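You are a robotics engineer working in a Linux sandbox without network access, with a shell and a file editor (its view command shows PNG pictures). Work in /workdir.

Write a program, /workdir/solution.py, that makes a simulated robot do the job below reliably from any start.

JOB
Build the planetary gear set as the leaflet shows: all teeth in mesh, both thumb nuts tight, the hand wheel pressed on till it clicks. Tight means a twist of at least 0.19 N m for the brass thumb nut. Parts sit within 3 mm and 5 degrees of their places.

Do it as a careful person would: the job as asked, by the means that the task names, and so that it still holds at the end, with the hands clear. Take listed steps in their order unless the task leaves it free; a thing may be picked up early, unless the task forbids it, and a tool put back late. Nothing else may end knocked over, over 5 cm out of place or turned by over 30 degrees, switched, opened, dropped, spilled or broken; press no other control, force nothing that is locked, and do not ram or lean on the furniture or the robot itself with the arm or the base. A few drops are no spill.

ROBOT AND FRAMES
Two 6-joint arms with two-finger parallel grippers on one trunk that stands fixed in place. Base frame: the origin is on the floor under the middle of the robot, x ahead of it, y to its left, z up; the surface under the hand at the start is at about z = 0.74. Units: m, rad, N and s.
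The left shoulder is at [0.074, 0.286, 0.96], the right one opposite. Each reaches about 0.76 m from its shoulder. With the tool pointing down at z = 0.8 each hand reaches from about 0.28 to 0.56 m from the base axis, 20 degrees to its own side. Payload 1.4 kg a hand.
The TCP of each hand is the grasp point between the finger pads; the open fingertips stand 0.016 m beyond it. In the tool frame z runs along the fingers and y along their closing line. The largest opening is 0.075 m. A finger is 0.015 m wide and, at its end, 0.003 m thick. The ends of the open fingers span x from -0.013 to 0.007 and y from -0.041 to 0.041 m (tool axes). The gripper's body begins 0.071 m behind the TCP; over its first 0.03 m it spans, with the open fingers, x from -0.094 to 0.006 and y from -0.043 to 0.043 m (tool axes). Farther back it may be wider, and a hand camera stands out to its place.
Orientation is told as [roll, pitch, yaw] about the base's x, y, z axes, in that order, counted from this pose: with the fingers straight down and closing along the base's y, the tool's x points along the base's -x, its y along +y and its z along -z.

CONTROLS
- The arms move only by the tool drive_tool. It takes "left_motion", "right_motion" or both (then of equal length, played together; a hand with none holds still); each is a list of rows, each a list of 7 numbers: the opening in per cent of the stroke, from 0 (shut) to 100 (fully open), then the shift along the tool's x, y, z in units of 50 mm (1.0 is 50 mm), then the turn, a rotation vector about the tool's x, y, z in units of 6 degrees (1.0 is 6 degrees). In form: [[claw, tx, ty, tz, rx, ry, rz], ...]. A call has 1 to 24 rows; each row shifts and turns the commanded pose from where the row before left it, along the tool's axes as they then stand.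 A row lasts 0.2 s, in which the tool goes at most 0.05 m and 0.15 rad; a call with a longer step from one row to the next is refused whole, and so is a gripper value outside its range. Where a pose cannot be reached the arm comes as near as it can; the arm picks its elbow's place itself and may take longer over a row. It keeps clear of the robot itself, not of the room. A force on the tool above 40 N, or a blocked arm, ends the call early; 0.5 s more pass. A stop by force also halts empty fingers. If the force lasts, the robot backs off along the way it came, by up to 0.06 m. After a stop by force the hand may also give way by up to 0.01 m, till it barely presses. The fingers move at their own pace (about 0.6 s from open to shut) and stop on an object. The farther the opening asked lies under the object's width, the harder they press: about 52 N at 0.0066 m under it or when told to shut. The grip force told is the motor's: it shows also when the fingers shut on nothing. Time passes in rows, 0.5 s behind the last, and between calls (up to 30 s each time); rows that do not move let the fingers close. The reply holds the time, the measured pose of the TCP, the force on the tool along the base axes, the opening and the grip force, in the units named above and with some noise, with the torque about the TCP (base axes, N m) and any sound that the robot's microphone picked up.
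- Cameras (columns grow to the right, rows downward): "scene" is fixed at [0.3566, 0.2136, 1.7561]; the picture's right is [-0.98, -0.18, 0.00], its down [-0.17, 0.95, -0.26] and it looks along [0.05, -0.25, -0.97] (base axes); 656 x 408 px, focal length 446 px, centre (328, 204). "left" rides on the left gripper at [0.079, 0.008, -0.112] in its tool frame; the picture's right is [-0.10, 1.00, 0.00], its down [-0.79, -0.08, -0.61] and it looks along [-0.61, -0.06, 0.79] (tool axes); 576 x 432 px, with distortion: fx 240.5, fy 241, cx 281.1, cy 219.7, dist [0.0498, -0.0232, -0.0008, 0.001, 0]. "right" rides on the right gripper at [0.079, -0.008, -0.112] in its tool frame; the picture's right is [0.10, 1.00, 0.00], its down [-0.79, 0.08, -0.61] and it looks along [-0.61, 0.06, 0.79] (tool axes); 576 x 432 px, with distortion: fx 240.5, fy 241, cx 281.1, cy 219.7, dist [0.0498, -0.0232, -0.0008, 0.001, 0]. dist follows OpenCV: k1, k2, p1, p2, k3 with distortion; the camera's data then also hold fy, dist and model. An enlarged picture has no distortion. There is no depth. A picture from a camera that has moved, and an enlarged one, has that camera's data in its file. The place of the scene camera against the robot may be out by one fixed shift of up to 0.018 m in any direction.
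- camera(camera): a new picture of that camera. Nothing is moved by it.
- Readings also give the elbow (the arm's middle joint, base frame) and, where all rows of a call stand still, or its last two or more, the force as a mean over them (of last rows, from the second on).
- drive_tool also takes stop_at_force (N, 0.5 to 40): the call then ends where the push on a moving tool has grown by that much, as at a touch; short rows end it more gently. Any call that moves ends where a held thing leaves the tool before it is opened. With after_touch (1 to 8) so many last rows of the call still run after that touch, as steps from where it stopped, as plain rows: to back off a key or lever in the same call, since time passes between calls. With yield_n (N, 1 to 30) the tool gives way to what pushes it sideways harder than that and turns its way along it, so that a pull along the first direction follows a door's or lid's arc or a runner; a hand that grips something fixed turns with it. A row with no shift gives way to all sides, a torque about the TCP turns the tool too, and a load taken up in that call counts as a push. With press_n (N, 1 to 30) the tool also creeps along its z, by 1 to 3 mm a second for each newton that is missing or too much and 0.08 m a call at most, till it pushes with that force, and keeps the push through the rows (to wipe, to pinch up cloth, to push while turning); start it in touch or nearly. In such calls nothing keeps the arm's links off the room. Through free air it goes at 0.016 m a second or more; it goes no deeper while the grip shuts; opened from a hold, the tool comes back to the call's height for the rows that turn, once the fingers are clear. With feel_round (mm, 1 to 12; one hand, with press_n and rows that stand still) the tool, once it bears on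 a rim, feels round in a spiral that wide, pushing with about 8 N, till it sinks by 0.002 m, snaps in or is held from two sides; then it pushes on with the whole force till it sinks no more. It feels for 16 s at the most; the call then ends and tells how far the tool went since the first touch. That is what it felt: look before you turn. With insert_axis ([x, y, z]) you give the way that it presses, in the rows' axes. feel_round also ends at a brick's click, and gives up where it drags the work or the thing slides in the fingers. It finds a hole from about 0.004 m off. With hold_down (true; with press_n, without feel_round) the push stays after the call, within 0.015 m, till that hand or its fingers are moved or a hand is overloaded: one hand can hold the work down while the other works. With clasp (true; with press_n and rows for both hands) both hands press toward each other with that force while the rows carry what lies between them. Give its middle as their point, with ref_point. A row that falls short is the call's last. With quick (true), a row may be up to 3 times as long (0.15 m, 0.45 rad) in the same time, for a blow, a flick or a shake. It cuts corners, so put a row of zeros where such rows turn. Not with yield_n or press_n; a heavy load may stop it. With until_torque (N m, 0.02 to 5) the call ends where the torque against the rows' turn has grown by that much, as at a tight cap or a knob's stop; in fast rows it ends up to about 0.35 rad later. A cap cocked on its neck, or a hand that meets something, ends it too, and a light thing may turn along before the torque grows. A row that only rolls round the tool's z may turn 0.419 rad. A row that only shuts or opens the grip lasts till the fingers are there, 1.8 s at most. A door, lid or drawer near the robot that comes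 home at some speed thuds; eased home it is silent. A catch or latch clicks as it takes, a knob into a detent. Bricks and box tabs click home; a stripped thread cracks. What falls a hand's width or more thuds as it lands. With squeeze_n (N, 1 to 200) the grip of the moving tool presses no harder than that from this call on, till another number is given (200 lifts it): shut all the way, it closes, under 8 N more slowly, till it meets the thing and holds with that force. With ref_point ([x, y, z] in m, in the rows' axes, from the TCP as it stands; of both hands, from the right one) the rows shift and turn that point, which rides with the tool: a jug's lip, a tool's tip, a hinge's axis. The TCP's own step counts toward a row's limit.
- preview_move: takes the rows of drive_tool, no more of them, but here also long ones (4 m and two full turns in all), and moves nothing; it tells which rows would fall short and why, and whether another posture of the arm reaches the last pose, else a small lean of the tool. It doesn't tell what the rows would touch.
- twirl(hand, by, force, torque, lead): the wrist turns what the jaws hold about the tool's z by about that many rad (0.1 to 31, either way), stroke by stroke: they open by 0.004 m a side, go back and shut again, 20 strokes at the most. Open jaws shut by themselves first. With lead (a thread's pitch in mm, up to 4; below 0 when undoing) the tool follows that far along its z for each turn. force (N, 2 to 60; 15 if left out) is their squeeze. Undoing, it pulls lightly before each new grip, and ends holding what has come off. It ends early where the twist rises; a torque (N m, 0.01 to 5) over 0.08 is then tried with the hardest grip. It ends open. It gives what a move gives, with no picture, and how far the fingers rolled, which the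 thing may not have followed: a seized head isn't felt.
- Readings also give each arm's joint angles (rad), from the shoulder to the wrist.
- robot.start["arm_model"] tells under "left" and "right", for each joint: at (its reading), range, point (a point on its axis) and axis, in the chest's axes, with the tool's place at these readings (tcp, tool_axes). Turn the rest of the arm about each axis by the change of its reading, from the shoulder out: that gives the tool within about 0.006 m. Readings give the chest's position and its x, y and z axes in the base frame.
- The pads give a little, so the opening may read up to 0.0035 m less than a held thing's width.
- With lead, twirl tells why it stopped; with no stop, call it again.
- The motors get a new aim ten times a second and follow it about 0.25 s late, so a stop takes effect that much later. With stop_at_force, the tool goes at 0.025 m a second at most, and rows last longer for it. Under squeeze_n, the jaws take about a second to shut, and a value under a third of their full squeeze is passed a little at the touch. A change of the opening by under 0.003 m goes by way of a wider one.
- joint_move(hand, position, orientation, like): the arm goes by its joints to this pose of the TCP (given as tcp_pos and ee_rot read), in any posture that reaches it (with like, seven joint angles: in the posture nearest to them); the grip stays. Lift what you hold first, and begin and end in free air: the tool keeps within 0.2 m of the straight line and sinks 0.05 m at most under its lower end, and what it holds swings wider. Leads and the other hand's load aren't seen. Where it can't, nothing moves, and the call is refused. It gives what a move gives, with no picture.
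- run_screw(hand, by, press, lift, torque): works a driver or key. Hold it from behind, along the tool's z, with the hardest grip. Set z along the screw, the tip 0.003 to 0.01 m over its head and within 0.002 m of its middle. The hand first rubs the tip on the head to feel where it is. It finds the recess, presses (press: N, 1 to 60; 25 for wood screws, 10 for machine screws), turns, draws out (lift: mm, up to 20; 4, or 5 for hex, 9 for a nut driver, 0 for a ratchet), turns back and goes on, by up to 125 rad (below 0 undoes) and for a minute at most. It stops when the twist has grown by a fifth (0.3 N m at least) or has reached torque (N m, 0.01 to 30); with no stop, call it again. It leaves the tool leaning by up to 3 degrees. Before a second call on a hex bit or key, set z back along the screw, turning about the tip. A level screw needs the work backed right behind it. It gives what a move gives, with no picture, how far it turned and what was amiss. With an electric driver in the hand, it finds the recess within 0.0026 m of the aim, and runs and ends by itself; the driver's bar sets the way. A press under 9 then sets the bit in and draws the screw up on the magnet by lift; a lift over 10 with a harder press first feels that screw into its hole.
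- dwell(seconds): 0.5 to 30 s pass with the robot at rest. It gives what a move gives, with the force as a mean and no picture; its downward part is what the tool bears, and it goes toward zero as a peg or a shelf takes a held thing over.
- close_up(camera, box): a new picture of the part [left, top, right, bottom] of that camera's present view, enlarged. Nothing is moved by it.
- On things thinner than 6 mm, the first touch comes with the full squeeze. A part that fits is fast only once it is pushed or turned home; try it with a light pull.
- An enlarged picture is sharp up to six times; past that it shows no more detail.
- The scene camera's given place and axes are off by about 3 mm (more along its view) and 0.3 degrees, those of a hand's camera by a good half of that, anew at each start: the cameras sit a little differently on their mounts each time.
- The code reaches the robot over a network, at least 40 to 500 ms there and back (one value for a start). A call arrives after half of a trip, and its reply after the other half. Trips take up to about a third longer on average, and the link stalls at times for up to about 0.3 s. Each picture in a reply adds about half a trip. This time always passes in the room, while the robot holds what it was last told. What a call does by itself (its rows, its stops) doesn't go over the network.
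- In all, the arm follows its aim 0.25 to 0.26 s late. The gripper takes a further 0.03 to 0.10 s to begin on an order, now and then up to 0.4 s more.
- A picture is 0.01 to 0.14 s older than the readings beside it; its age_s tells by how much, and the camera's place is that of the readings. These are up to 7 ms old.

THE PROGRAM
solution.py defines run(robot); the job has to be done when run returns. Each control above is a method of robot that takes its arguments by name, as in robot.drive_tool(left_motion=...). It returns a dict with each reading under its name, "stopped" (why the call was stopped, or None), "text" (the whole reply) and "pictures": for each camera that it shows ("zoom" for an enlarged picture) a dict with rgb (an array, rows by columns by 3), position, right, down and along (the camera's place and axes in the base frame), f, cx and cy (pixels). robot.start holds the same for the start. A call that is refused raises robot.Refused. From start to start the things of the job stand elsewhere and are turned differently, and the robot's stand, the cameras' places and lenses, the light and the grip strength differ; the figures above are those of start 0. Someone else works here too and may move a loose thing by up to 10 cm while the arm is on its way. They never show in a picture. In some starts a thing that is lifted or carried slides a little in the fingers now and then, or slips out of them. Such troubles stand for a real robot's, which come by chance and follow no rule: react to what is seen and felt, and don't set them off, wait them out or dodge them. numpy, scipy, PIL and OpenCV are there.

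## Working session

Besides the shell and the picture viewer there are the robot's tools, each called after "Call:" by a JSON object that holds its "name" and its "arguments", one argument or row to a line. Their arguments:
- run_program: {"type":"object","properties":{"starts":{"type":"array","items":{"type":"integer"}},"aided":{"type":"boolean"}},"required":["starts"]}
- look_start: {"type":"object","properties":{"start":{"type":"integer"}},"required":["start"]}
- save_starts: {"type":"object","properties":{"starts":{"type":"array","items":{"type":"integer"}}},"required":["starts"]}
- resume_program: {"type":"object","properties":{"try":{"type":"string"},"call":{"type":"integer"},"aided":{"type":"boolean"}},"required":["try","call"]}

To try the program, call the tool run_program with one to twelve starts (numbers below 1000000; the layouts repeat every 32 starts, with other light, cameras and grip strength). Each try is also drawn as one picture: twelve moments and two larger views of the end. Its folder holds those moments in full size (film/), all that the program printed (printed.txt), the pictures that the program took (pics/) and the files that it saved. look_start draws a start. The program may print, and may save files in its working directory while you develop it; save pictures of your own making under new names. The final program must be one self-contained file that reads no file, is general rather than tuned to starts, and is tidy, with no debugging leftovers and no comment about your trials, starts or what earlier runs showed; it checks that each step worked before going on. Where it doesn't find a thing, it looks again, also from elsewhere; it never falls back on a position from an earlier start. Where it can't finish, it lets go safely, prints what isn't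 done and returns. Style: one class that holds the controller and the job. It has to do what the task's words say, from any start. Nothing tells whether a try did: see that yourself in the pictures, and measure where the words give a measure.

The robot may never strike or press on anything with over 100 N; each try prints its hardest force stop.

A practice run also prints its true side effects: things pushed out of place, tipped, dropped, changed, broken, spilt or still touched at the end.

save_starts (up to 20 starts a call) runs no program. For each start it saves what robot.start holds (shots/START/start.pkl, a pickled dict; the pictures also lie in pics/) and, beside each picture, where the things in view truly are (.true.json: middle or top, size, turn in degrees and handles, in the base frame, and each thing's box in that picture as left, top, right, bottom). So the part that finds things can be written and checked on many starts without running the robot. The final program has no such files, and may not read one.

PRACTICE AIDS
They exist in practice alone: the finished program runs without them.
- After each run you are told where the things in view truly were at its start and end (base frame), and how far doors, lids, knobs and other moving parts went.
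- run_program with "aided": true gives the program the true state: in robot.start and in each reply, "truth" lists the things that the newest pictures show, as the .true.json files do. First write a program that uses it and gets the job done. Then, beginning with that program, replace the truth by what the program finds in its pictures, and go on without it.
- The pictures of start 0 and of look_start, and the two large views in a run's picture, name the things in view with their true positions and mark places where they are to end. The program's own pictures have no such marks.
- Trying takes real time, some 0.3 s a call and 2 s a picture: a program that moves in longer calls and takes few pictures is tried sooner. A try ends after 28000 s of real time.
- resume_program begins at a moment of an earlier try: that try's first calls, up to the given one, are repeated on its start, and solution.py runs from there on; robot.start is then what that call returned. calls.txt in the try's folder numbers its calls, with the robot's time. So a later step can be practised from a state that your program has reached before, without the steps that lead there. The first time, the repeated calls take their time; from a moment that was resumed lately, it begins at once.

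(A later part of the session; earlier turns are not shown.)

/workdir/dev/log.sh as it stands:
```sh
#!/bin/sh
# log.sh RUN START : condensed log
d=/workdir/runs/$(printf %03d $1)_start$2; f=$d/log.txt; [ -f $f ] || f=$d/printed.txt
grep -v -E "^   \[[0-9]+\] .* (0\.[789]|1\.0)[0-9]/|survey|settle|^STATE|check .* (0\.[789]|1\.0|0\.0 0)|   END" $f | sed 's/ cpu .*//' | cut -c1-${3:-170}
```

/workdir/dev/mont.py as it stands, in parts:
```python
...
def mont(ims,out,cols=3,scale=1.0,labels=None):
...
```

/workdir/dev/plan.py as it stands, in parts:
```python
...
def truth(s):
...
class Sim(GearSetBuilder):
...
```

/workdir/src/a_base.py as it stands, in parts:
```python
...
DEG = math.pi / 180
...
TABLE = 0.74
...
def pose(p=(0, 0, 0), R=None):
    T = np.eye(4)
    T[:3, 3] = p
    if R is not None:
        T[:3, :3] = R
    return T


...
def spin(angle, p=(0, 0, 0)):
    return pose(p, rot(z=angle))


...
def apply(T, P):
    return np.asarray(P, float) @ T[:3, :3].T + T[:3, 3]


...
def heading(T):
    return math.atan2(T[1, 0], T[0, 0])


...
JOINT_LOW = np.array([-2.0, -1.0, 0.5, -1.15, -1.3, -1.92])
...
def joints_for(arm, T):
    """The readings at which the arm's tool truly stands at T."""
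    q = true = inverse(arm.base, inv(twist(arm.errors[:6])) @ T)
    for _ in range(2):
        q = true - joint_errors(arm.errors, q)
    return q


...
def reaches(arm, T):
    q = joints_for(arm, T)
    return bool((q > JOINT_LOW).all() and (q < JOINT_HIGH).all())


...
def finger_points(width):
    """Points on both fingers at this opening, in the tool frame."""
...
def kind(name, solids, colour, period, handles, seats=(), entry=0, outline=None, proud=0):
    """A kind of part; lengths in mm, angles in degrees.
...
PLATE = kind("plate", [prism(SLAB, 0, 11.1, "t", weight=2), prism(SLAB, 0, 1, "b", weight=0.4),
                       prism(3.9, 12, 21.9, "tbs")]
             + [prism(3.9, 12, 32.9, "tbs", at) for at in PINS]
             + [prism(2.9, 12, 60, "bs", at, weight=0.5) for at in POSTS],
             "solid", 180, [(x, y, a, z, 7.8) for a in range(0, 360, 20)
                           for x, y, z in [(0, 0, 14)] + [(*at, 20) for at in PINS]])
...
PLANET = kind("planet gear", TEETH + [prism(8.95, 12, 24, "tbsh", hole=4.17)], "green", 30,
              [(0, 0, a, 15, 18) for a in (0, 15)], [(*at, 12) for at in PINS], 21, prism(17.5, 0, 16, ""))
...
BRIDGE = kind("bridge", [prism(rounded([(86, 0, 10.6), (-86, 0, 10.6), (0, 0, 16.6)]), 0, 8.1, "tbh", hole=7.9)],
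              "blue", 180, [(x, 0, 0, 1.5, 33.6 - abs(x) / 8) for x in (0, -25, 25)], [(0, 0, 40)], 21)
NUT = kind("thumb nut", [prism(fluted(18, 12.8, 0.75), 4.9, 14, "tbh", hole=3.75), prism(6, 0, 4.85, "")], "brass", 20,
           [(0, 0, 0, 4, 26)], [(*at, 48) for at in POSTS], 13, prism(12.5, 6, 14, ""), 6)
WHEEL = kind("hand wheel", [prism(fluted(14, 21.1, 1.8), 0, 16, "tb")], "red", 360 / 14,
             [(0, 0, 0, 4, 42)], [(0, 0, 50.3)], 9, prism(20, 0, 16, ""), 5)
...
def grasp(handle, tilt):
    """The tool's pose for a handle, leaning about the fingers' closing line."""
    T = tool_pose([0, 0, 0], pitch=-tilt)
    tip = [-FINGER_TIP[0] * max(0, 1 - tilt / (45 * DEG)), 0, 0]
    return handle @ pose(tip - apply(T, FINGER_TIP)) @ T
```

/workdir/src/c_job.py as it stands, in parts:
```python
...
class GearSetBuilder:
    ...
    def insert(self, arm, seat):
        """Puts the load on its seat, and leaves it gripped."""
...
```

```bash
cd /workdir; cat dev/plan.py dev/vw.py dev/sub.py; ls shots; nproc; free -m
```

```text
"""Offline check of the planner: ideal arms, true places, no pictures."""
import sys; sys.path.insert(0,'/workdir/dev')
from vw import *
import vw, time, traceback
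NAMES={'gear plate':PLATE,'sun gear':SUN,'planet gear':PLANET,'ring gear':RING,'spacer sleeve':SLEEVE,'gear bridge':BRIDGE,'brass thumb nut':NUT,'hand wheel':WHEEL}
class Rob:
    class Refused(Exception): pass
def truth(s):
    for f in glob.glob(f'/workdir/shots/{s}/pics/*scene.true.json'):
        j=json.load(open(f)); L=j if isinstance(j,list) else j.get('things',j)
    out=[Record(kind=NAMES[t['name']],pose=spin(t['yaw']*DEG,[*t['centre'][:2],TABLE]),score=1) for t in L if t['name'] in NAMES]
    for f in glob.glob(f'/workdir/shots/{s}/pics/*t.true.json'):
        j=json.load(open(f))
        for t in (j if isinstance(j,list) else j.get('things',j)):
            if t['name'] in NAMES and not any(o.kind is NAMES[t['name']] and np.hypot(*(o.pose[:2,3]-t['centre'][:2]))<0.005 for o in out):
                out.append(Record(kind=NAMES[t['name']],pose=spin(t['yaw']*DEG,[*t['centre'][:2],TABLE]),score=1))
    return out
class Sim(GearSetBuilder):
    def __init__(self,s,verbose=False,shift=(0,0)):
        r=Rob(); r.start=pickle.load(open(f'/workdir/shots/{s}/start.pkl','rb')); super().__init__(r)
        self.verbose=verbose; self.t=0; self.pics=0; self.notes=[]; self.acts=[]
        T=truth(s)
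        for t in T: t.pose[:2,3]+=shift
        self.plate,=[t for t in T if t.kind is PLATE]; self.loose=[t for t in T if t.kind is not PLATE]
        pic=r.start['pictures']['scene']; v=make_view(pic,camera_pose(pic),0); v=make_view(pic,camera_pose(pic),colour_cast(v))
        mat=cv2.morphologyEx(overhead([v],'mat',TABLE),cv2.MORPH_OPEN,disc(0.003)); mat[(MAP_POINTS[...,0]>0.8)|(MAP_POINTS[...,1]>0.58)]=0
        _,labels,boxes,_=cv2.connectedComponentsWithStats(mat)
        patches=np.isin(labels,1+np.flatnonzero(boxes[1:,4]>0.1*boxes[1:,4].max()))
        self.table=cv2.fillConvexPoly(np.zeros_like(mat),cv2.convexHull(cv2.findNonZero(np.uint8(patches))),1)
        free=self.table&(cv2.morphologyEx(mat,cv2.MORPH_CLOSE,disc(0.006))|(distances(footprints(self.things()))<0.035)|(MAP_POINTS[...,0]<0.56))
        self.room=distances(free==0); self.walls=cv2.morphologyEx(1-free,cv2.MORPH_OPEN,disc(0.02))*(MAP_POINTS[...,0]>0.56)*(np.abs(MAP_POINTS[...,1])<0.3)*cv2.dilate(self.table,disc(0.05))
        for a in self.arms: a.errors[0]=1e-9; a.real=a.command
        for k in LEAFLET_ORDER:
            while self.missing(k)>0: self.notes.append('unlisted '+k.name); self.loose.append(Record(kind=k,pose=spin(0,[0.4,0.45-0.05*len(self.notes),TABLE]),score=1))
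    def call(self,tool,**a):
        self.t+=0.6
        rep=dict(stopped=None,text='heard: snap')
        for arm in self.arms:
            rows=a.get(arm.name+'_motion')
            if rows is None: continue
            H=heights([t for t in self.things() if t.kind is not PLATE or not getattr(self,'dragging',0)])
            for r in rows:
                self.t+=0.2; r=np.array(r)
                assert np.linalg.norm(r[1:4])<=(3 if a.get('quick') else 1) and np.linalg.norm(r[4:])*6*DEG<=(0.45 if a.get('quick') else 0.15)
                arm.real=arm.real@pose(r[1:4]*0.05,rot(*r[4:]*6*DEG))
                q=inverse(arm.base,arm.real)
                if ((q<JOINT_STOPS[0]-0.015)|(q>JOINT_STOPS[1]+0.015)).any(): self.notes.append(f'limit {arm.name} {q.round(2)} in {self.acts[-1:]}')
                P=apply(arm.real,np.vstack([arm.body,finger_points(self.width(arm) if arm.opening==0 else arm.opening)]))
                if (lookup(self.walls,P)>0).any(): self.notes.append(f'wall {arm.name} in {self.acts[-1:]}')
                if P[:,0].min()<0.14 and not abs(q[0])>0.9: self.notes.append(f'trunk {arm.name} {P[P[:,0].argmin()].round(2)} in {self.acts[-1:]}')
                if arm.opening and (lookup(H,P)>P[:,2]+MM).any(): self.notes.append(f'hit {arm.name} in {self.acts[-1:]}')
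            M=arm.real[:3,:3]@DOWN
            T=arm.real if not a.get('push_') else arm.real
            rep.update({arm.name+'_tcp_pos':T[:3,3],arm.name+'_ee_rot':[math.atan2(M[2,1],M[2,2]),-math.asin(M[2,0]),heading(M)],arm.name+'_gripper_width':arm.opening or self.gripw,arm.name+'_moment':[0,0,0]})
        self.state.update(rep); self.clicks+=1; return rep
    def drive(self,arm,path,*a,push=0,**k): return super().drive(arm,path,*a,**k)
    def pair(self,*a):
        p=super().pair(*a)
        if p: self.gripw=p.width; self.last=p
        return p
    def survey(self): self.park(*self.arms); self.pics+=3; self.t+=2
    def see_plate(self,arm,reach=0.02): self.pics+=1; self.t+=0.3; return Record(kind=PLATE,pose=self.plate.pose)
    def see_part(self,arm,part,reach): self.pics+=1; self.t+=0.3
    def see_load(self,arm): self.pics+=1; self.t+=0.3; return True
    def check_fitted(self,arm): self.pics+=2
    def look_from_above(self): pass
    def tighten(self,nut):
        self.acts.append('tighten'); self.gripw=0.026; self.n=0; super().tighten(nut)
    def stroke(self,arm,nut,steps):
        super().stroke(arm,nut,steps); self.n+=steps*0.135; return self.n>40
    def pick(self,part,targets):
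        self.acts.append(part.kind.name.split()[0]); p=super().pick(part,targets); self.acts[-1]+=f':{p.arm.name[0]}{p.key[2]}'; return p
    def put_down(self,arm,place): super().put_down(arm,place); self.loose[-1].score=1; self.acts[-1]='('+self.acts[-1]+')'
    def drag_plate(self,*a):
        self.acts.append('DRAG'); self.dragging=1; super().drag_plate(*a); self.dragging=0; self.acts[-1]+=f':{self.last.arm.name[0]}{self.last.key[2]}'
def trial(s,shift=(0,0)):
    d=Sim(s,shift=shift); t0=time.process_time(); res='LOOP'
    try:
        for i in range(40):
            if d.step(): res='ok'; break
    except RuntimeError as e: res='FAIL '+str(e)
    print(s,res,f't={d.t:.0f} pics={d.pics} cpu={time.process_time()-t0:.0f}',mm(d.plate.pose),' '.join(d.acts))
    seen=[]
    for n in d.notes:
        key=n.split()[0]+n.split(' in ')[-1]
        if key not in seen: seen.append(key); print('     ',n)
    sys.stdout.flush(); return d
if __name__=='__main__':
    for s in sys.argv[1:]: trial(int(s))
import sys, glob, json, pickle, os
sys.path.insert(0,'/workdir/dev')
from mont import mont
exec(open('/workdir/src/a_base.py').read()+open('/workdir/src/b_vision.py').read()+open('/workdir/src/c_job.py').read())
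np.set_printoptions(precision=1, suppress=True, linewidth=200)
KINDS=[PLATE]+LEAFLET_ORDER
class U(pickle.Unpickler):
    def persistent_load(s,i): return KINDS[i]
def rundir(run): return glob.glob(f'/workdir/runs/{int(run):03d}_*')[0]
_idx={}
def picture(run,pic):
    d=rundir(run)
    if d not in _idx: _idx[d]=[(f,json.load(open(f))) for f in sorted(glob.glob(d+'/pics/*_zoom.json'))]
    def dist(j): return abs(j['cx']-pic['cx'])+abs(j['cy']-pic['cy'])+abs(j['f']-pic['f'])+1e4*np.abs(np.array(j['position'])-pic['position']).sum()+1e4*np.abs(np.array(j['right'])-pic['right']).sum()+100*abs(j.get('age_s',0)-pic.get('age_s',0))
    f,j=min(_idx[d],key=lambda a:dist(a[1]))
    return cv2.imread(f[:-4]+'png')[...,::-1].copy()
def load(run,call,k=0):
    f=sorted(glob.glob(f'{rundir(run)}/v/{int(call):03d}_*.pkl'),key=lambda f:int(f.split('_')[-1][:-4]))[k]
    d=U(open(f,'rb')).load()
    rgb=picture(run,d['pic'])
    v=make_view({**d['pic'],'rgb':rgb},d['pose'],d['cast']); v.rgb=rgb
    v.clear=np.unpackbits(d['clear'])[:d['shape'][0]*d['shape'][1]].reshape(d['shape']).astype(np.float32)
    return v,d['args']
def state(run,n):
    s=GearSetBuilder.__new__(GearSetBuilder); s.__dict__.update(U(open(f'{rundir(run)}/state_{int(n):04d}.pkl','rb')).load())
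    if s.room is not None: s.room=s.room.astype(np.float32)
    return s
def overlay(view,solids,T,scale=1.0,others=(),o=None,reach=0.4,mask=None):
    if o is None:
        o=cv2.resize(cv2.cvtColor(view.rgb,cv2.COLOR_RGB2BGR),None,fx=scale,fy=scale,interpolation=cv2.INTER_CUBIC)
        cs,_=cv2.findContours(np.uint8(cv2.resize(view.clear,None,fx=scale,fy=scale)<0.5),cv2.RETR_LIST,cv2.CHAIN_APPROX_SIMPLE); cv2.drawContours(o,cs,-1,(0,255,255),1)
    m=measure(view,solids,T,reach*MM,mask,others)
    if m is None: return o
    for q,f,d,sc in zip(m.uv,m.found,m.miss,m.scale):
        cv2.circle(o,tuple(np.int32(((q+0.5)*scale-0.5)*16)),12,(255,255,255) if (f>0.1 and abs(d)<2.2*np.hypot(1e-4,0.35/sc)) else (255,0,255),-1,16,4)
    return o
def mm(T): return f"({T[0,3]*1e3:.1f} {T[1,3]*1e3:.1f} {T[2,3]*1e3:.1f} yaw {heading(T)/DEG:.1f} lean {lean(T)/DEG:.1f})"
def shape_fit(views,Ts,make,g,free,reaches=(0.8,0.6,0.5,0.4,0.4),others=None,sig=(5,5,0.05,0.1,0.1,10),Gs=None):
    g=dict(g); Ts=list(Ts); n=len(views); T0=list(Gs or Ts); others=others or [()]*n
    K=1/(np.array(sig)*np.repeat([MM,DEG],3))**2
    for reach in reaches:
        model=make(g); alts=[make({**g,k:g[k]+0.001}) for k in free]; D=[]
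        for v,T,G,o in zip(views,Ts,T0,others):
            m=measure(v,model,T,reach*MM,None,o); eye=apply(inv(T),v.pose[:3,3]); P=contour(model,eye)[0]
            idx=np.array([np.argmin(((P-p)**2).sum(1)) for p in m.P])
            B=np.array([((Pa[idx]-m.P)*m.normal).sum(1)/0.001 if len(Pa:=contour(a,eye)[0])==len(P) else 0*m.miss for a in alts]).T
            b=inv(T)@G; D.append((np.c_[m.normal,np.cross(m.P,m.normal),B],m,np.r_[b[:3,3],rotvec(b)]))
        x=np.zeros(6*n+len(free))
        for it in range(6):
            H=np.diag(np.r_[np.tile(K,n),np.ones(len(free))*4.]); bb=np.r_[np.concatenate([K*d[2] for d in D]),np.zeros(len(free))]; rs=[]
            for i,(J,m,_) in enumerate(D):
                I=np.r_[6*i:6*i+6,6*n:len(x)]; r=m.miss-J@x[I]
                w=m.found*m.weight/(1+(r/(0.5*reach*MM))**2)**2/(1e-4)**2/8; rs.append(np.abs(r[m.found>0.3]))
                H[np.ix_(I,I)]+=J.T@(J*w[:,None]); bb[I]+=J.T@(w*m.miss)
            x=np.linalg.solve(H,bb)
        Ts=[T@twist(x[6*i:6*i+6]) for i,T in enumerate(Ts)]
        for k,v in zip(free,x[6*n:]): g[k]+=v
    sd=np.sqrt(np.diag(np.linalg.inv(H)))[6*n:]
    print('median res mm',np.round(np.median(np.concatenate(rs))*1e3,3),' '.join(f'{k}={g[k]:.2f}({s:.2f})' for k,s in zip(free,sd)))
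    return Ts,g
def on_table(v,T,z=TABLE):
    e=v.pose[:3,3]; p=T[:3,3]; return level(pose(e+(p-e)*(z-e[2])/(p[2]-e[2]),T[:3,:3]))
if __name__=='__main__':
    run,cols,scale=int(sys.argv[1]),int(sys.argv[2]),float(sys.argv[3]); ims=[]; labs=[]
    for a in sys.argv[4:]:
        c,_,k=a.partition('.'); v,(thing,sigma,reach,angles,others,r)=load(run,c,int(k or 0))
        ims.append(overlay(v,r.kind.solids,r.pose,scale,others)); labs.append(f'{a} {r.share:.2f}/{r.count}')
    mont(ims,'/workdir/pics/m.png',cols,1.0,labs)
def sub(f,a,b,n=1):
    s=open(f).read(); assert s.count(a)>=1,(f,a); assert n!=1 or s.count(a)==1,('many',f,a); open(f,'w').write(s.replace(a,b))
A,B,C,D=['/workdir/src/%s.py'%n for n in('a_base','b_vision','c_job','d_dev')]
0
1
10
11
12
13
14
15
2
3
4
5
6
7
8
9
2
               total        used        free      shared  buff/cache   available
Mem:            3984         315        3444          13         447        3669
Swap:              0           0           0
```

```bash
cd /workdir; cat dev/mont.py; python3 - <<'E'
import sys; sys.path.insert(0,'dev')
import cv2,glob
from mont import mont
ims=[cv2.imread(glob.glob(f'shots/{s}/pics/*scene.png')[0]) for s in range(16)]
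ims=[cv2.resize(i[0:330,60:620],None,fx=0.85,fy=0.85,interpolation=cv2.INTER_AREA) for i in ims]
mont(ims,'pics/m.png',4,1.0,[str(s) for s in range(16)])
E
```

```text
import sys, cv2, numpy as np, glob
def mont(ims,out,cols=3,scale=1.0,labels=None):
    h=max(i.shape[0] for i in ims); w=max(i.shape[1] for i in ims)
    rows=(len(ims)+cols-1)//cols
    M=np.zeros((rows*h,cols*w,3),np.uint8)
    for k,i in enumerate(ims):
        i=i.copy()
        if labels: cv2.putText(i,str(labels[k]),(5,22),0,0.7,(0,255,255),2)
        M[k//cols*h:k//cols*h+i.shape[0],k%cols*w:k%cols*w+i.shape[1]]=i
    if scale!=1: M=cv2.resize(M,None,fx=scale,fy=scale,interpolation=cv2.INTER_AREA)
    cv2.imwrite(out,M)
if __name__=='__main__':
    run=glob.glob(f'/workdir/runs/{int(sys.argv[1]):03d}_*')[0]
    cols=int(sys.argv[2]); scale=float(sys.argv[3])
    fs=[sorted(glob.glob(f'{run}/pics/{int(a):03d}_*.png'))[0] for a in sys.argv[4:]]
    mont([cv2.imread(f) for f in fs],'/workdir/pics/m.png',cols,scale,[f.split('/')[-1][:-4] for f in fs])
```

View /workdir/pics/m.png

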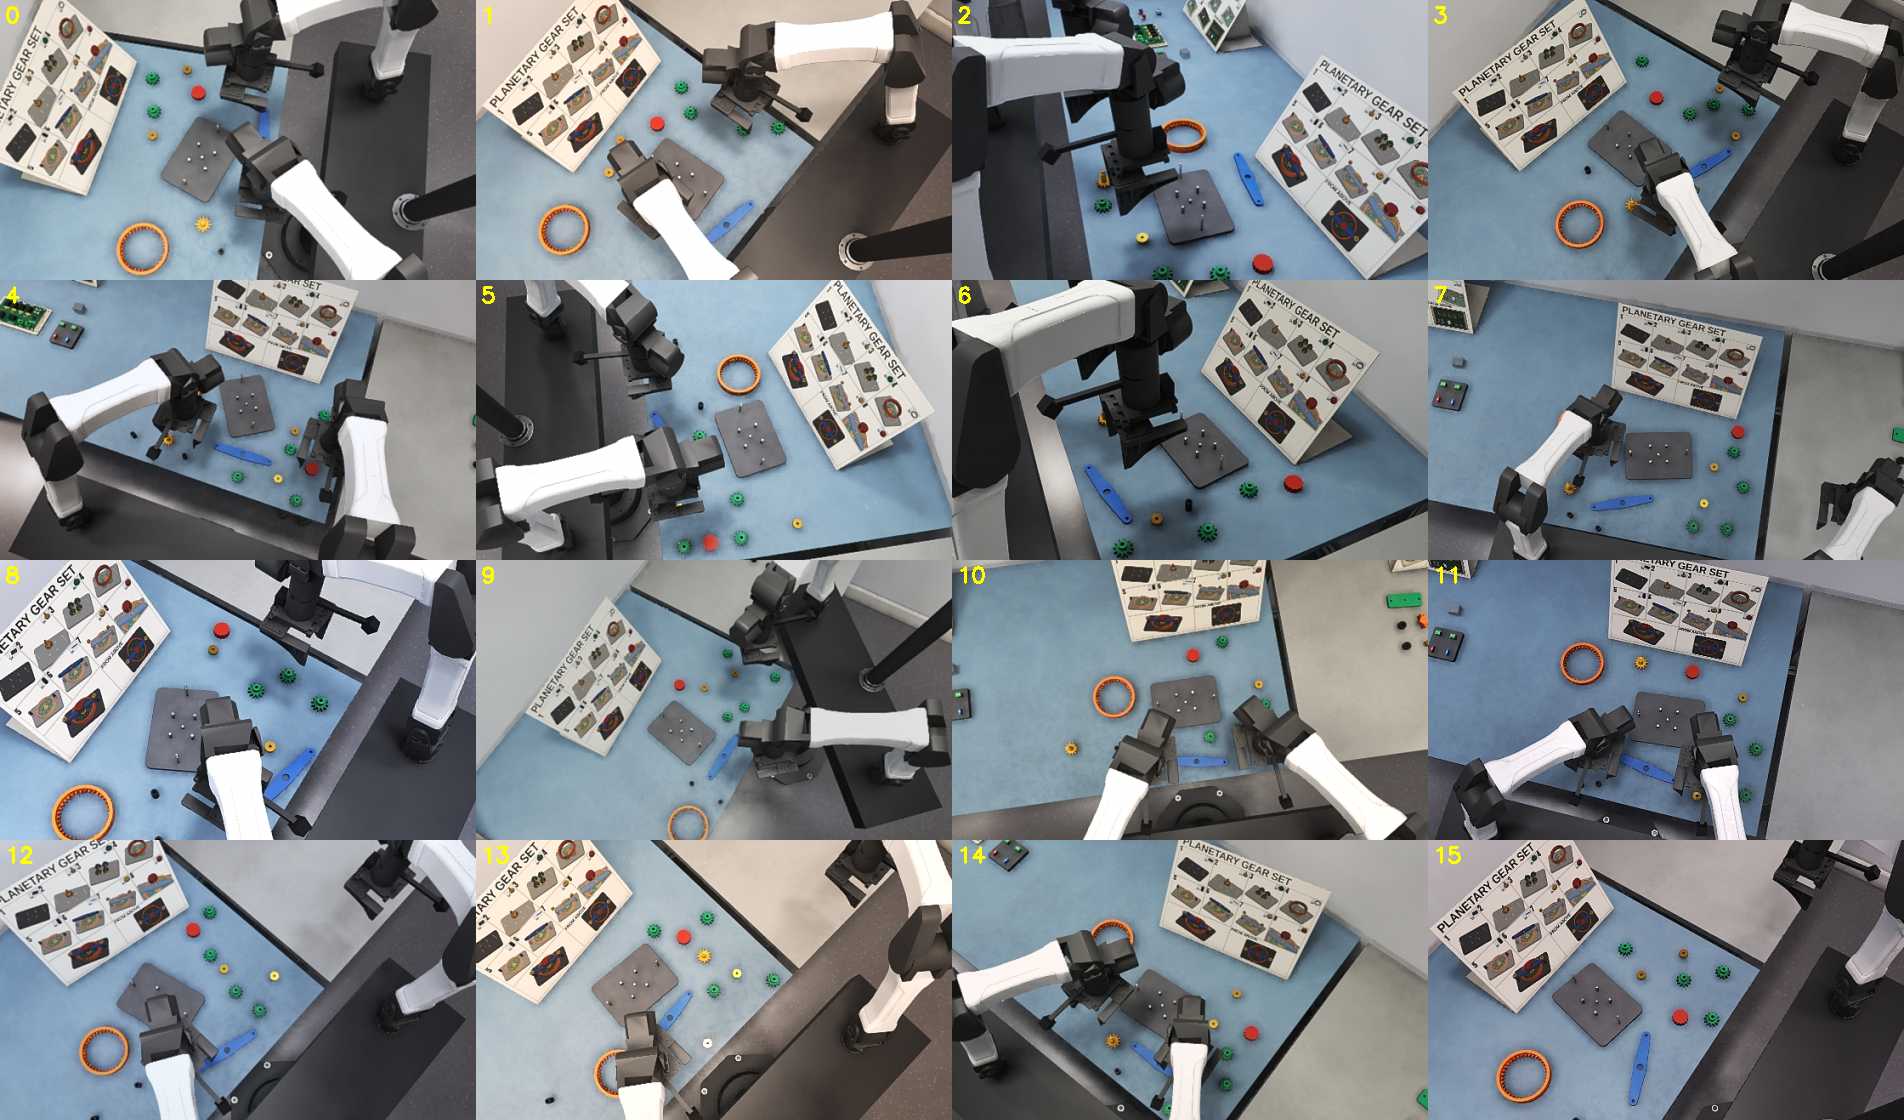

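```bash
cd /workdir; cat src/cfg.py; for s in 1 3 4 5; do echo == $s; sh dev/log.sh 19 $s 200 | tail -32; done
```

```text
STATE=None
def main(d):
    d.troubles=0
    for i in range(3):
        d.save(); print('STATE',_DEV.n,'t',d.state['clock'])
        if d.attempt() or d.troubles>=4: break
    d.save(); print('STATE',_DEV.n,'t',d.state['clock'])
    print(' '*2500+'END fitted',len(d.fitted),'troubles',d.troubles)
== 1
   [16] !! None | ['left hand out of reach, approached as far as the arm can: row 5 (row 5: joint 4 at its end (1 is at the shoulder); short by 0.025 m and 0.14 rad)', "left joints allow a turn about 
TROUBLE: the left arm fell short (None)
[24-48] calibrate_arm left base [-4.7  1.6 -1.7] [ 0.1 -0.9  0.3] q [ 0.   0.1 -0.7 -3.  -0.8 -0.8] sag [1.5 1.6 1.4] cam [-1.2 -0.3 -0.7] [-0.3 -0.2 -0.1]
[48-77] calibrate_arm right base [ 0.7 -4.6 -1.9] [-0.3 -0.3 -0. ] q [-0.1 -0.6  0.4 -0.6  0.4  2.5] sag [1.4 0.9 3.3] cam [-0.5  0.3 -4.1] [-0.1  0.1  0.1]
[83-83] work_place (340.0 50.0 740.0 yaw 4.5 lean 0.0) strain 0.00
[83-83] free_spot bridge (320.0 220.0 740.0 yaw 0.0 lean 0.0)
   [89] bridge 0.10/21 d [-25.6   7.    0. ] r [ -0.    0.  -12.9] at (202.5 136.5 739.5 yaw -113.2 lean 0.0)
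TROUBLE: the bridge is not where it was
TIMES {'drive_tool': [46.0, 159.0, 182.0], 'close_up': [44.0, 71.0, 0.0], 'camera': [2.0, 4.0, 0.0]}
== 3
[7-34] calibrate_arm left base [-1.6  6.4 -2.8] [ 0.5 -0.4  0.2] q [ 0.4 -0.4  0.4 -1.2 -2.1  1.5] sag [1.2 0.7 2.2] cam [1.  0.8 3.6] [ 0.1 -0.  -0.1]
[34-63] calibrate_arm right base [ 4.1 -6.  -3.7] [-0.2 -0.7  0. ] q [ 0.1 -0.4 -0.   0.1 -0.7  2.5] sag [1.9 0.8 2.9] cam [-1.2 -1.1  7.2] [0.1 0.  0. ]
[69-69] work_place (400.0 -100.0 740.0 yaw 173.4 lean 0.0) strain 0.30
[69-69] free_spot bridge (360.0 120.0 740.0 yaw -112.5 lean 0.0)
[69-80] pick bridge right tilt 20 cost 4.2 w 32.7
[83-85] lower left 2.9 err [ 0.9 -0.3  2.9] 0.2 lead [-0.  -0.4 -8.6] F [-0.8, -1.1, 2.0]
[93-93] work_place (400.0 -100.0 740.0 yaw 173.4 lean 0.0) strain 0.30
[93-106] drag_plate [-102.6  -39.6    0. ] (464.6 -75.2 740.0 yaw 172.0 lean 0.0)
TIMES {'drive_tool': [59.0, 189.0, 195.0], 'close_up': [45.0, 66.0, 0.0], 'camera': [2.0, 3.0, 0.0]}
== 4
[7-34] calibrate_arm left base [12.9  3.2 -2.3] [ 0.   0.  -0.4] q [-0.1 -0.7  0.1  3.7  1.5 -1.5] sag [1.4 0.1 2. ] cam [ 0.1  0.7 -2. ] [-0. -0.  0.]
[34-63] calibrate_arm right base [ 4.9  0.  -2.5] [-0.2 -0.5  0.1] q [-0.2 -0.1 -0.  -0.9 -0.1 -1. ] sag [1.  0.8 2.2] cam [-0.2  0.4  0.9] [-0.  0.  0.]
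[69-69] work_place (410.0 50.0 740.0 yaw 30.8 lean 0.0) strain 0.29
[69-69] free_spot planet gear (320.0 -100.0 740.0 yaw -120.0 lean 0.0)
[69-81] pick planet gear right tilt 0 cost 0.0 w 16.7
[84-86] lower left 1.7 err [0.2 0.1 1.7] 0.2 lead [-0.1 -0.3 -7.8] F [-0.2, 0.4, 4.3]
[93-93] work_place (410.0 50.0 740.0 yaw 30.8 lean 0.0) strain 0.29
[93-93] free_spot bridge (520.0 -260.0 740.0 yaw 45.0 lean 0.0)
   [99] bridge 0.29/76 d [-34.8 -48.7   0. ] r [ 0.  -0.1 -9.6] at (370.6 -91.3 737.8 yaw 81.7 lean 0.1)
TROUBLE: the bridge is not where it was
TIMES {'drive_tool': [56.0, 173.0, 190.0], 'close_up': [44.0, 67.0, 0.0], 'camera': [2.0, 4.0, 0.0]}
== 5
[7-34] calibrate_arm left base [10.   8.1 -1.9] [ 0.1 -0.2 -0.3] q [-0.1 -0.4  0.2  2.5  1.1  2.1] sag [1.1 0.3 2.3] cam [-1.6 -0.2 -0.8] [ 0.1 -0.1 -0. ]
[34-63] calibrate_arm right base [ 6.2  5.4 -1.7] [-0.1 -0.6  0.2] q [ 0.  -0.3  0.  -0.2 -1.3  3. ] sag [1.4 0.6 3.5] cam [0.1 0.7 1.2] [-0.1  0.  -0. ]
[68-68] work_place (380.0 -30.0 740.0 yaw 100.2 lean 0.0) strain 0.02
[68-68] free_spot spacer sleeve (460.0 120.0 740.0 yaw -30.0 lean 0.0)
   [80] spacer sleeve 0.59/30 d [0.4 0.  0. ] r [ 1.   1.1 -0. ] at (437.0 55.0 755.5 yaw -29.9 lean 2.0)
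[68-80] pick spacer sleeve left tilt 0 cost 0.1 w 14.8
[83-85] lower left -0.2 err [-0.  -0.9 -0.2] 0.5 lead [-1.1  0.8 -7.1] F [-0.7, 0.3, 2.4]
[92-92] work_place (380.0 -30.0 740.0 yaw 100.2 lean 0.0) strain 0.02
[92-92] free_spot planet gear (420.0 -220.0 740.0 yaw -60.0 lean 0.0)
[92-102] pick planet gear right tilt 0 cost 0.0 w 16.8
[105-107] lower left 1.4 err [-1.2  1.   1.4] 0.3 lead [-1.6  1.2 -6.1] F [-0.8, 0.3, 3.6]
TIMES {'drive_tool': [62.0, 191.0, 190.0], 'close_up': [46.0, 66.0, 0.0], 'camera': [2.0, 4.0, 0.0]}
```

```bash
cd /workdir; python3 - <<'E'
import sys; sys.path.insert(0,'dev')
from plan import *
for s in range(16):
    T=truth(s)
    print(s,' '.join(f"{t.kind.name[:2]}({t.pose[0,3]*1e3:.0f},{t.pose[1,3]*1e3:.0f}"+(f",{heading(t.pose)/DEG:.0f}" if t.kind in(PLATE,BRIDGE) else '')+f"|{min(np.hypot(t.pose[0,3]-0.06,t.pose[1,3]-y) for y in (0.3,-0.3))*1e3:.0f})" for t in T))
E
```

```text
0 pl(478,-77,70|474) su(441,101|430) pl(426,-295|366) pl(641,-191|591) pl(346,-325|287) pl(668,-292|608) ri(582,190|533) sp(445,320|386) sp(382,163|350) br(320,-161,-83|295) th(573,-335|514) th(627,-117|596) ha(527,-269|468)
1 pl(414,114,-176|400) su(274,424|247) pl(367,-114|359) pl(294,-179|263) pl(516,-54|518) pl(590,-99|567) ri(557,418|511) sp(367,266|309) sp(322,493|325) br(234,132,80|242) th(574,227|519) th(613,137|577) ha(568,33|574)
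2 pl(481,-11,-91|511) su(299,122|298) pl(479,-212|428) pl(365,-252|309) pl(282,45|338) pl(368,-178|331) ri(540,241|484) sp(388,132|369) sp(367,87|374) br(648,35,-96|645) th(425,-247|369) th(349,-79|364) ha(571,-215|518)
3 pl(574,-30,-6|581) su(465,110|447) pl(490,-219|438) pl(448,-287|388) pl(352,-331|294) pl(714,-291|654) ri(553,234|497) sp(631,97|606) sp(399,326|340) br(366,-101,-114|365) th(339,-233|287) th(462,-341|404) ha(602,-207|550)
4 pl(571,-5,31|590) su(371,194|329) pl(329,-57|363) pl(318,-248|263) pl(621,-260|562) pl(470,-187|425) ri(547,220|494) sp(335,122|328) sp(348,305|288) br(405,-48,91|427) th(534,-183|488) th(363,-176|327) ha(430,-268|371)
5 pl(569,-69,100|559) su(363,205|318) pl(426,-43|447) pl(341,-345|285) pl(501,-240|445) pl(493,-345|435) ri(572,137|537) sp(443,49|458) sp(396,276|337) br(332,-36,-71|379) th(344,-244|289) th(649,-330|590) ha(411,-345|354)
6 pl(535,32,-81|545) su(351,221|302) pl(278,-154|262) pl(449,-187|405) pl(379,-249|323) pl(581,-127|549) ri(492,307|432) sp(439,-115|422) sp(412,115|398) br(288,-6,-77|372) th(363,-119|353) th(272,-242|220) ha(682,-153|639)
7 pl(455,41,-78|472) su(297,288|237) pl(405,-233|351) pl(255,-104|276) pl(511,-189|464) pl(268,-204|229) ri(505,309|445) sp(194,174|184) sp(217,265|161) br(286,120,110|289) th(450,-136|423) th(331,-124|323) ha(580,-193|531)
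8 pl(527,-105,-61|506) su(299,137|289) pl(438,-286|378) pl(394,-364|340) pl(359,-26|406) pl(291,-339|234) ri(588,181|541) sp(417,137|392) sp(486,59|489) br(265,-134,79|264) th(332,-176|299) th(589,-324|530) ha(604,-386|551)
9 pl(609,-17,125|618) su(341,49|377) pl(218,-140|225) pl(363,-284|303) pl(436,-32|462) pl(364,-52|392) ri(661,300|601) sp(617,170|572) sp(540,252|482) br(487,104,-138|470) th(360,-190|320) th(488,-162|450) ha(575,-198|525)
10 pl(530,25,-90|545) su(435,397|387) pl(422,-129|400) pl(488,-222|435) pl(412,-35|441) pl(712,-121|676) ri(578,244|521) sp(415,153|384) sp(416,253|359) br(342,16,-99|400) th(555,-213|503) th(402,-196|357) ha(680,-21|680)
11 pl(501,-76,-85|495) su(659,45|651) pl(460,-253|403) pl(337,-345|281) pl(547,-256|489) pl(477,-349|420) ri(612,217|558) sp(253,121|263) sp(269,74|308) br(346,-49,-100|381) th(302,-210|258) th(622,-280|562) ha(667,-115|635)
12 pl(543,44,-168|547) su(309,337|252) pl(323,-124|316) pl(536,-150|499) pl(409,-119|393) pl(628,-245|571) ri(557,246|500) sp(447,386|396) sp(425,248|369) br(314,19,-105|379) th(477,-145|445) th(358,-226|307) ha(625,-172|579)
13 pl(578,-12,85|593) su(498,-208|448) pl(409,-158|377) pl(310,-296|250) pl(653,-161|609) pl(570,-295|510) ri(432,191|388) sp(364,83|374) sp(514,374|460) br(442,-16,-84|476) th(317,-39|366) th(396,-237|342) ha(579,-207|527)
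14 pl(479,86,-85|470) su(312,131|303) pl(482,-143|450) pl(412,-193|368) pl(260,-192|227) pl(263,-112|277) ri(546,337|487) sp(253,63|306) sp(321,293|261) br(343,-13,92|403) th(643,-60|630) th(528,-62|525) ha(573,-163|531)
15 pl(592,-12,170|605) su(446,324|387) pl(438,-200|391) pl(362,-281|303) pl(315,-143|299) pl(629,-192|579) ri(620,249|562) sp(317,249|262) sp(444,263|386) br(397,69,114|409) th(542,-146|506) th(483,-269|424) ha(386,-101|382)
```

```bash
cd /workdir; python3 - <<'E'
import sys; sys.path.insert(0,'dev')
from plan import *
d=Sim(10); arm=d.arms[1]
for k in (WHEEL,NUT,PLANET):
  print(k.name)
  for tilt in (-80,-70,-60,-45,-30,0,30,40,50,55,60,65,70):
    G=grasp(k.handles[0][0],tilt*DEG)
    out=[]
    for low in (0.5,0.25):
        JOINT_LOW[2]=low
        best=(0,)
        for a in range(0,360,10):
            for r in np.arange(0.76,0.4,-0.004):
                T=spin(a*DEG,[0.06+r,-0.3,TABLE])@G
                if reaches(arm,T):
                    if r>best[0]: best=(round(r,3),a,joints_for(arm,T).round(2))
                    break
        out.append(best)
    T=spin(0,[0,0,0])@G
    np.set_printoptions(precision=2)
    print(tilt,'body',round(apply(T,arm.body)[:,2].min()*1e3),'fing',round(apply(T,finger_points(0.05))[:,2].min()*1e3),out)
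E
```

```text
hand wheel
-80 body -72 fing -80 [(0,), (0,)]
-70 body -46 fing -64 [(np.float64(0.54), 110, array([ 0.32,  1.57,  0.52,  0.97, -1.22,  1.65])), (np.float64(0.556), 110, array([ 0.31,  1.69,  0.27,  1.08, -1.22,  1.68]))]
-60 body -17 fing -46 [(np.float64(0.548), 110, array([ 0.31,  1.51,  0.51,  1.05, -1.05,  1.65])), (np.float64(0.56), 110, array([ 0.3 ,  1.6 ,  0.32,  1.14, -1.05,  1.66]))]
-45 body 26 fing -17 [(np.float64(0.552), 110, array([ 0.28,  1.4 ,  0.55,  1.12, -0.78,  1.67])), (np.float64(0.568), 110, array([ 0.27,  1.54,  0.26,  1.26, -0.78,  1.69]))]
-30 body 68 fing -2 [(np.float64(0.552), 110, array([ 0.22,  1.33,  0.54,  1.2 , -0.52,  1.71])), (np.float64(0.564), 110, array([ 0.22,  1.43,  0.34,  1.31, -0.52,  1.72]))]
0 body 118 fing 4 [(np.float64(0.532), 110, array([ 0.08,  1.25,  0.5 ,  1.4 , -0.  ,  1.84])), (np.float64(0.544), 110, array([ 0.08,  1.37,  0.25,  1.52, -0.  ,  1.84]))]
30 body 62 fing 4 [(np.float64(0.604), 0, array([ 0.  ,  1.25,  0.52,  0.84, -0.  ,  0.  ])), (np.float64(0.616), 0, array([ 0.  ,  1.36,  0.3 ,  0.96, -0.  ,  0.  ]))]
40 body 39 fing 4 [(np.float64(0.644), 0, array([ 0.  ,  1.28,  0.54,  0.62, -0.  ,  0.  ])), (np.float64(0.656), 0, array([ 0.  ,  1.39,  0.32,  0.73, -0.  ,  0.  ]))]
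50 body 14 fing 4 [(np.float64(0.68), 0, array([ 0.  ,  1.32,  0.55,  0.39, -0.  ,  0.  ])), (np.float64(0.692), 0, array([ 0.  ,  1.43,  0.35,  0.5 , -0.  ,  0.  ]))]
55 body 0 fing 4 [(np.float64(0.7), 0, array([ 0.  ,  1.38,  0.5 ,  0.3 , -0.  ,  0.  ])), (np.float64(0.712), 0, array([ 0.  ,  1.5 ,  0.26,  0.43, -0.  ,  0.  ]))]
60 body -15 fing 4 [(np.float64(0.712), 0, array([ 0.  ,  1.39,  0.54,  0.16, -0.  ,  0.  ])), (np.float64(0.724), 0, array([ 0.  ,  1.5 ,  0.33,  0.27, -0.  ,  0.  ]))]
65 body -30 fing 4 [(np.float64(0.724), 0, array([ 0.  ,  1.43,  0.55,  0.03, -0.  ,  0.  ])), (np.float64(0.736), 0, array([ 0.  ,  1.53,  0.34,  0.14, -0.  ,  0.  ]))]
70 body -44 fing 4 [(np.float64(0.736), 0, array([ 0.  ,  1.48,  0.52, -0.08, -0.  ,  0.  ])), (np.float64(0.748), 0, array([ 0.  ,  1.59,  0.29,  0.04, -0.  ,  0.  ]))]
thumb nut
-80 body -72 fing -80 [(0,), (0,)]
-70 body -46 fing -64 [(np.float64(0.54), 110, array([ 0.32,  1.57,  0.52,  0.97, -1.22,  1.65])), (np.float64(0.556), 110, array([ 0.31,  1.69,  0.27,  1.08, -1.22,  1.68]))]
-60 body -17 fing -46 [(np.float64(0.548), 110, array([ 0.31,  1.51,  0.51,  1.05, -1.05,  1.65])), (np.float64(0.56), 110, array([ 0.3 ,  1.6 ,  0.32,  1.14, -1.05,  1.66]))]
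-45 body 26 fing -17 [(np.float64(0.552), 110, array([ 0.28,  1.4 ,  0.55,  1.12, -0.78,  1.67])), (np.float64(0.568), 110, array([ 0.27,  1.54,  0.26,  1.26, -0.78,  1.69]))]
-30 body 68 fing -2 [(np.float64(0.552), 110, array([ 0.22,  1.33,  0.54,  1.2 , -0.52,  1.71])), (np.float64(0.564), 110, array([ 0.22,  1.43,  0.34,  1.31, -0.52,  1.72]))]
0 body 118 fing 4 [(np.float64(0.532), 110, array([ 0.08,  1.25,  0.5 ,  1.4 , -0.  ,  1.84])), (np.float64(0.544), 110, array([ 0.08,  1.37,  0.25,  1.52, -0.  ,  1.84]))]
30 body 62 fing 4 [(np.float64(0.604), 0, array([ 0.  ,  1.25,  0.52,  0.84, -0.  ,  0.  ])), (np.float64(0.616), 0, array([ 0.  ,  1.36,  0.3 ,  0.96, -0.  ,  0.  ]))]
40 body 39 fing 4 [(np.float64(0.644), 0, array([ 0.  ,  1.28,  0.54,  0.62, -0.  ,  0.  ])), (np.float64(0.656), 0, array([ 0.  ,  1.39,  0.32,  0.73, -0.  ,  0.  ]))]
50 body 14 fing 4 [(np.float64(0.68), 0, array([ 0.  ,  1.32,  0.55,  0.39, -0.  ,  0.  ])), (np.float64(0.692), 0, array([ 0.  ,  1.43,  0.35,  0.5 , -0.  ,  0.  ]))]
55 body 0 fing 4 [(np.float64(0.7), 0, array([ 0.  ,  1.38,  0.5 ,  0.3 , -0.  ,  0.  ])), (np.float64(0.712), 0, array([ 0.  ,  1.5 ,  0.26,  0.43, -0.  ,  0.  ]))]
60 body -15 fing 4 [(np.float64(0.712), 0, array([ 0.  ,  1.39,  0.54,  0.16, -0.  ,  0.  ])), (np.float64(0.724), 0, array([ 0.  ,  1.5 ,  0.33,  0.27, -0.  ,  0.  ]))]
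65 body -30 fing 4 [(np.float64(0.724), 0, array([ 0.  ,  1.43,  0.55,  0.03, -0.  ,  0.  ])), (np.float64(0.736), 0, array([ 0.  ,  1.53,  0.34,  0.14, -0.  ,  0.  ]))]
70 body -44 fing 4 [(np.float64(0.736), 0, array([ 0.  ,  1.48,  0.52, -0.08, -0.  ,  0.  ])), (np.float64(0.748), 0, array([ 0.  ,  1.59,  0.29,  0.04, -0.  ,  0.  ]))]
planet gear
-80 body -61 fing -69 [(0,), (0,)]
-70 body -35 fing -53 [(np.float64(0.544), 110, array([ 0.32,  1.56,  0.52,  0.99, -1.22,  1.66])), (np.float64(0.56), 110, array([ 0.31,  1.68,  0.25,  1.1 , -1.22,  1.69]))]
-60 body -6 fing -35 [(np.float64(0.548), 110, array([ 0.31,  1.48,  0.54,  1.06, -1.05,  1.65])), (np.float64(0.564), 110, array([ 0.3 ,  1.6 ,  0.28,  1.18, -1.05,  1.67]))]
-45 body 37 fing -6 [(np.float64(0.556), 110, array([ 0.27,  1.4 ,  0.51,  1.16, -0.78,  1.68])), (np.float64(0.568), 110, array([ 0.27,  1.51,  0.29,  1.27, -0.78,  1.69]))]
-30 body 79 fing 9 [(np.float64(0.552), 110, array([ 0.22,  1.3 ,  0.54,  1.22, -0.52,  1.71])), (np.float64(0.564), 110, array([ 0.22,  1.4 ,  0.34,  1.33, -0.52,  1.72]))]
0 body 129 fing 15 [(np.float64(0.528), 110, array([ 0.08,  1.2 ,  0.54,  1.4 , -0.  ,  1.84])), (np.float64(0.54), 110, array([ 0.08,  1.31,  0.33,  1.5 , -0.  ,  1.84]))]
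30 body 73 fing 15 [(np.float64(0.604), 0, array([ 0.  ,  1.24,  0.51,  0.87, -0.  ,  0.  ])), (np.float64(0.616), 0, array([ 0.  ,  1.35,  0.27,  0.99, -0.  ,  0.  ]))]
40 body 50 fing 15 [(np.float64(0.644), 0, array([ 0.  ,  1.26,  0.53,  0.65, -0.  ,  0.  ])), (np.float64(0.656), 0, array([ 0.  ,  1.37,  0.31,  0.76, -0.  ,  0.  ]))]
50 body 25 fing 15 [(np.float64(0.68), 0, array([ 0.  ,  1.3 ,  0.56,  0.41, -0.  ,  0.  ])), (np.float64(0.692), 0, array([ 0.  ,  1.4 ,  0.35,  0.52, -0.  ,  0.  ]))]
55 body 11 fing 15 [(np.float64(0.7), 0, array([ 0.  ,  1.35,  0.51,  0.32, -0.  ,  0.  ])), (np.float64(0.712), 0, array([ 0.  ,  1.47,  0.27,  0.44, -0.  ,  0.  ]))]
60 body -4 fing 15 [(np.float64(0.712), 0, array([ 0.  ,  1.37,  0.55,  0.17, -0.  ,  0.  ])), (np.float64(0.724), 0, array([ 0.  ,  1.47,  0.35,  0.28, -0.  ,  0.  ]))]
65 body -19 fing 15 [(np.float64(0.728), 0, array([ 0.  ,  1.42,  0.51,  0.08, -0.  ,  0.  ])), (np.float64(0.74), 0, array([ 0.  ,  1.54,  0.27,  0.2 , -0.  ,  0.  ]))]
70 body -33 fing 15 [(np.float64(0.736), 0, array([ 0.  ,  1.45,  0.54, -0.07, -0.  ,  0.  ])), (np.float64(0.748), 0, array([ 0.  ,  1.55,  0.33,  0.04, -0.  ,  0.  ]))]
```

```bash
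cd /workdir; ls runs/019_start1 runs/019_start1/film | head -60; python3 - <<'E'
import sys; sys.path.insert(0,'dev')
import cv2,glob
from mont import mont
fs=sorted(glob.glob('runs/019_start1/film/*'))
print(cv2.imread(fs[0]).shape)
ims=[cv2.imread(f) for f in [fs[2],fs[-1]]]+[cv2.imread(glob.glob(f'shots/{s}/pics/*scene.png')[0]) for s in (7,10,5,9)]
mont(ims,'pics/m.png',3,1.0)
E
```

```text
runs/019_start1:
calls.txt
film
film.png
pics
printed.txt
solution.py
state_0000.pkl
state_0019.pkl
state_0080.pkl
state_0092.pkl
v

runs/019_start1/film:
00_0s.png
01_20s.png
02_33s.png
03_51s.png
04_65s.png
05_80s.png
06_102s.png
07_118s.png
08_132s.png
09_148s.png
10_172s.png
11_182s.png
(400, 640, 3)
```

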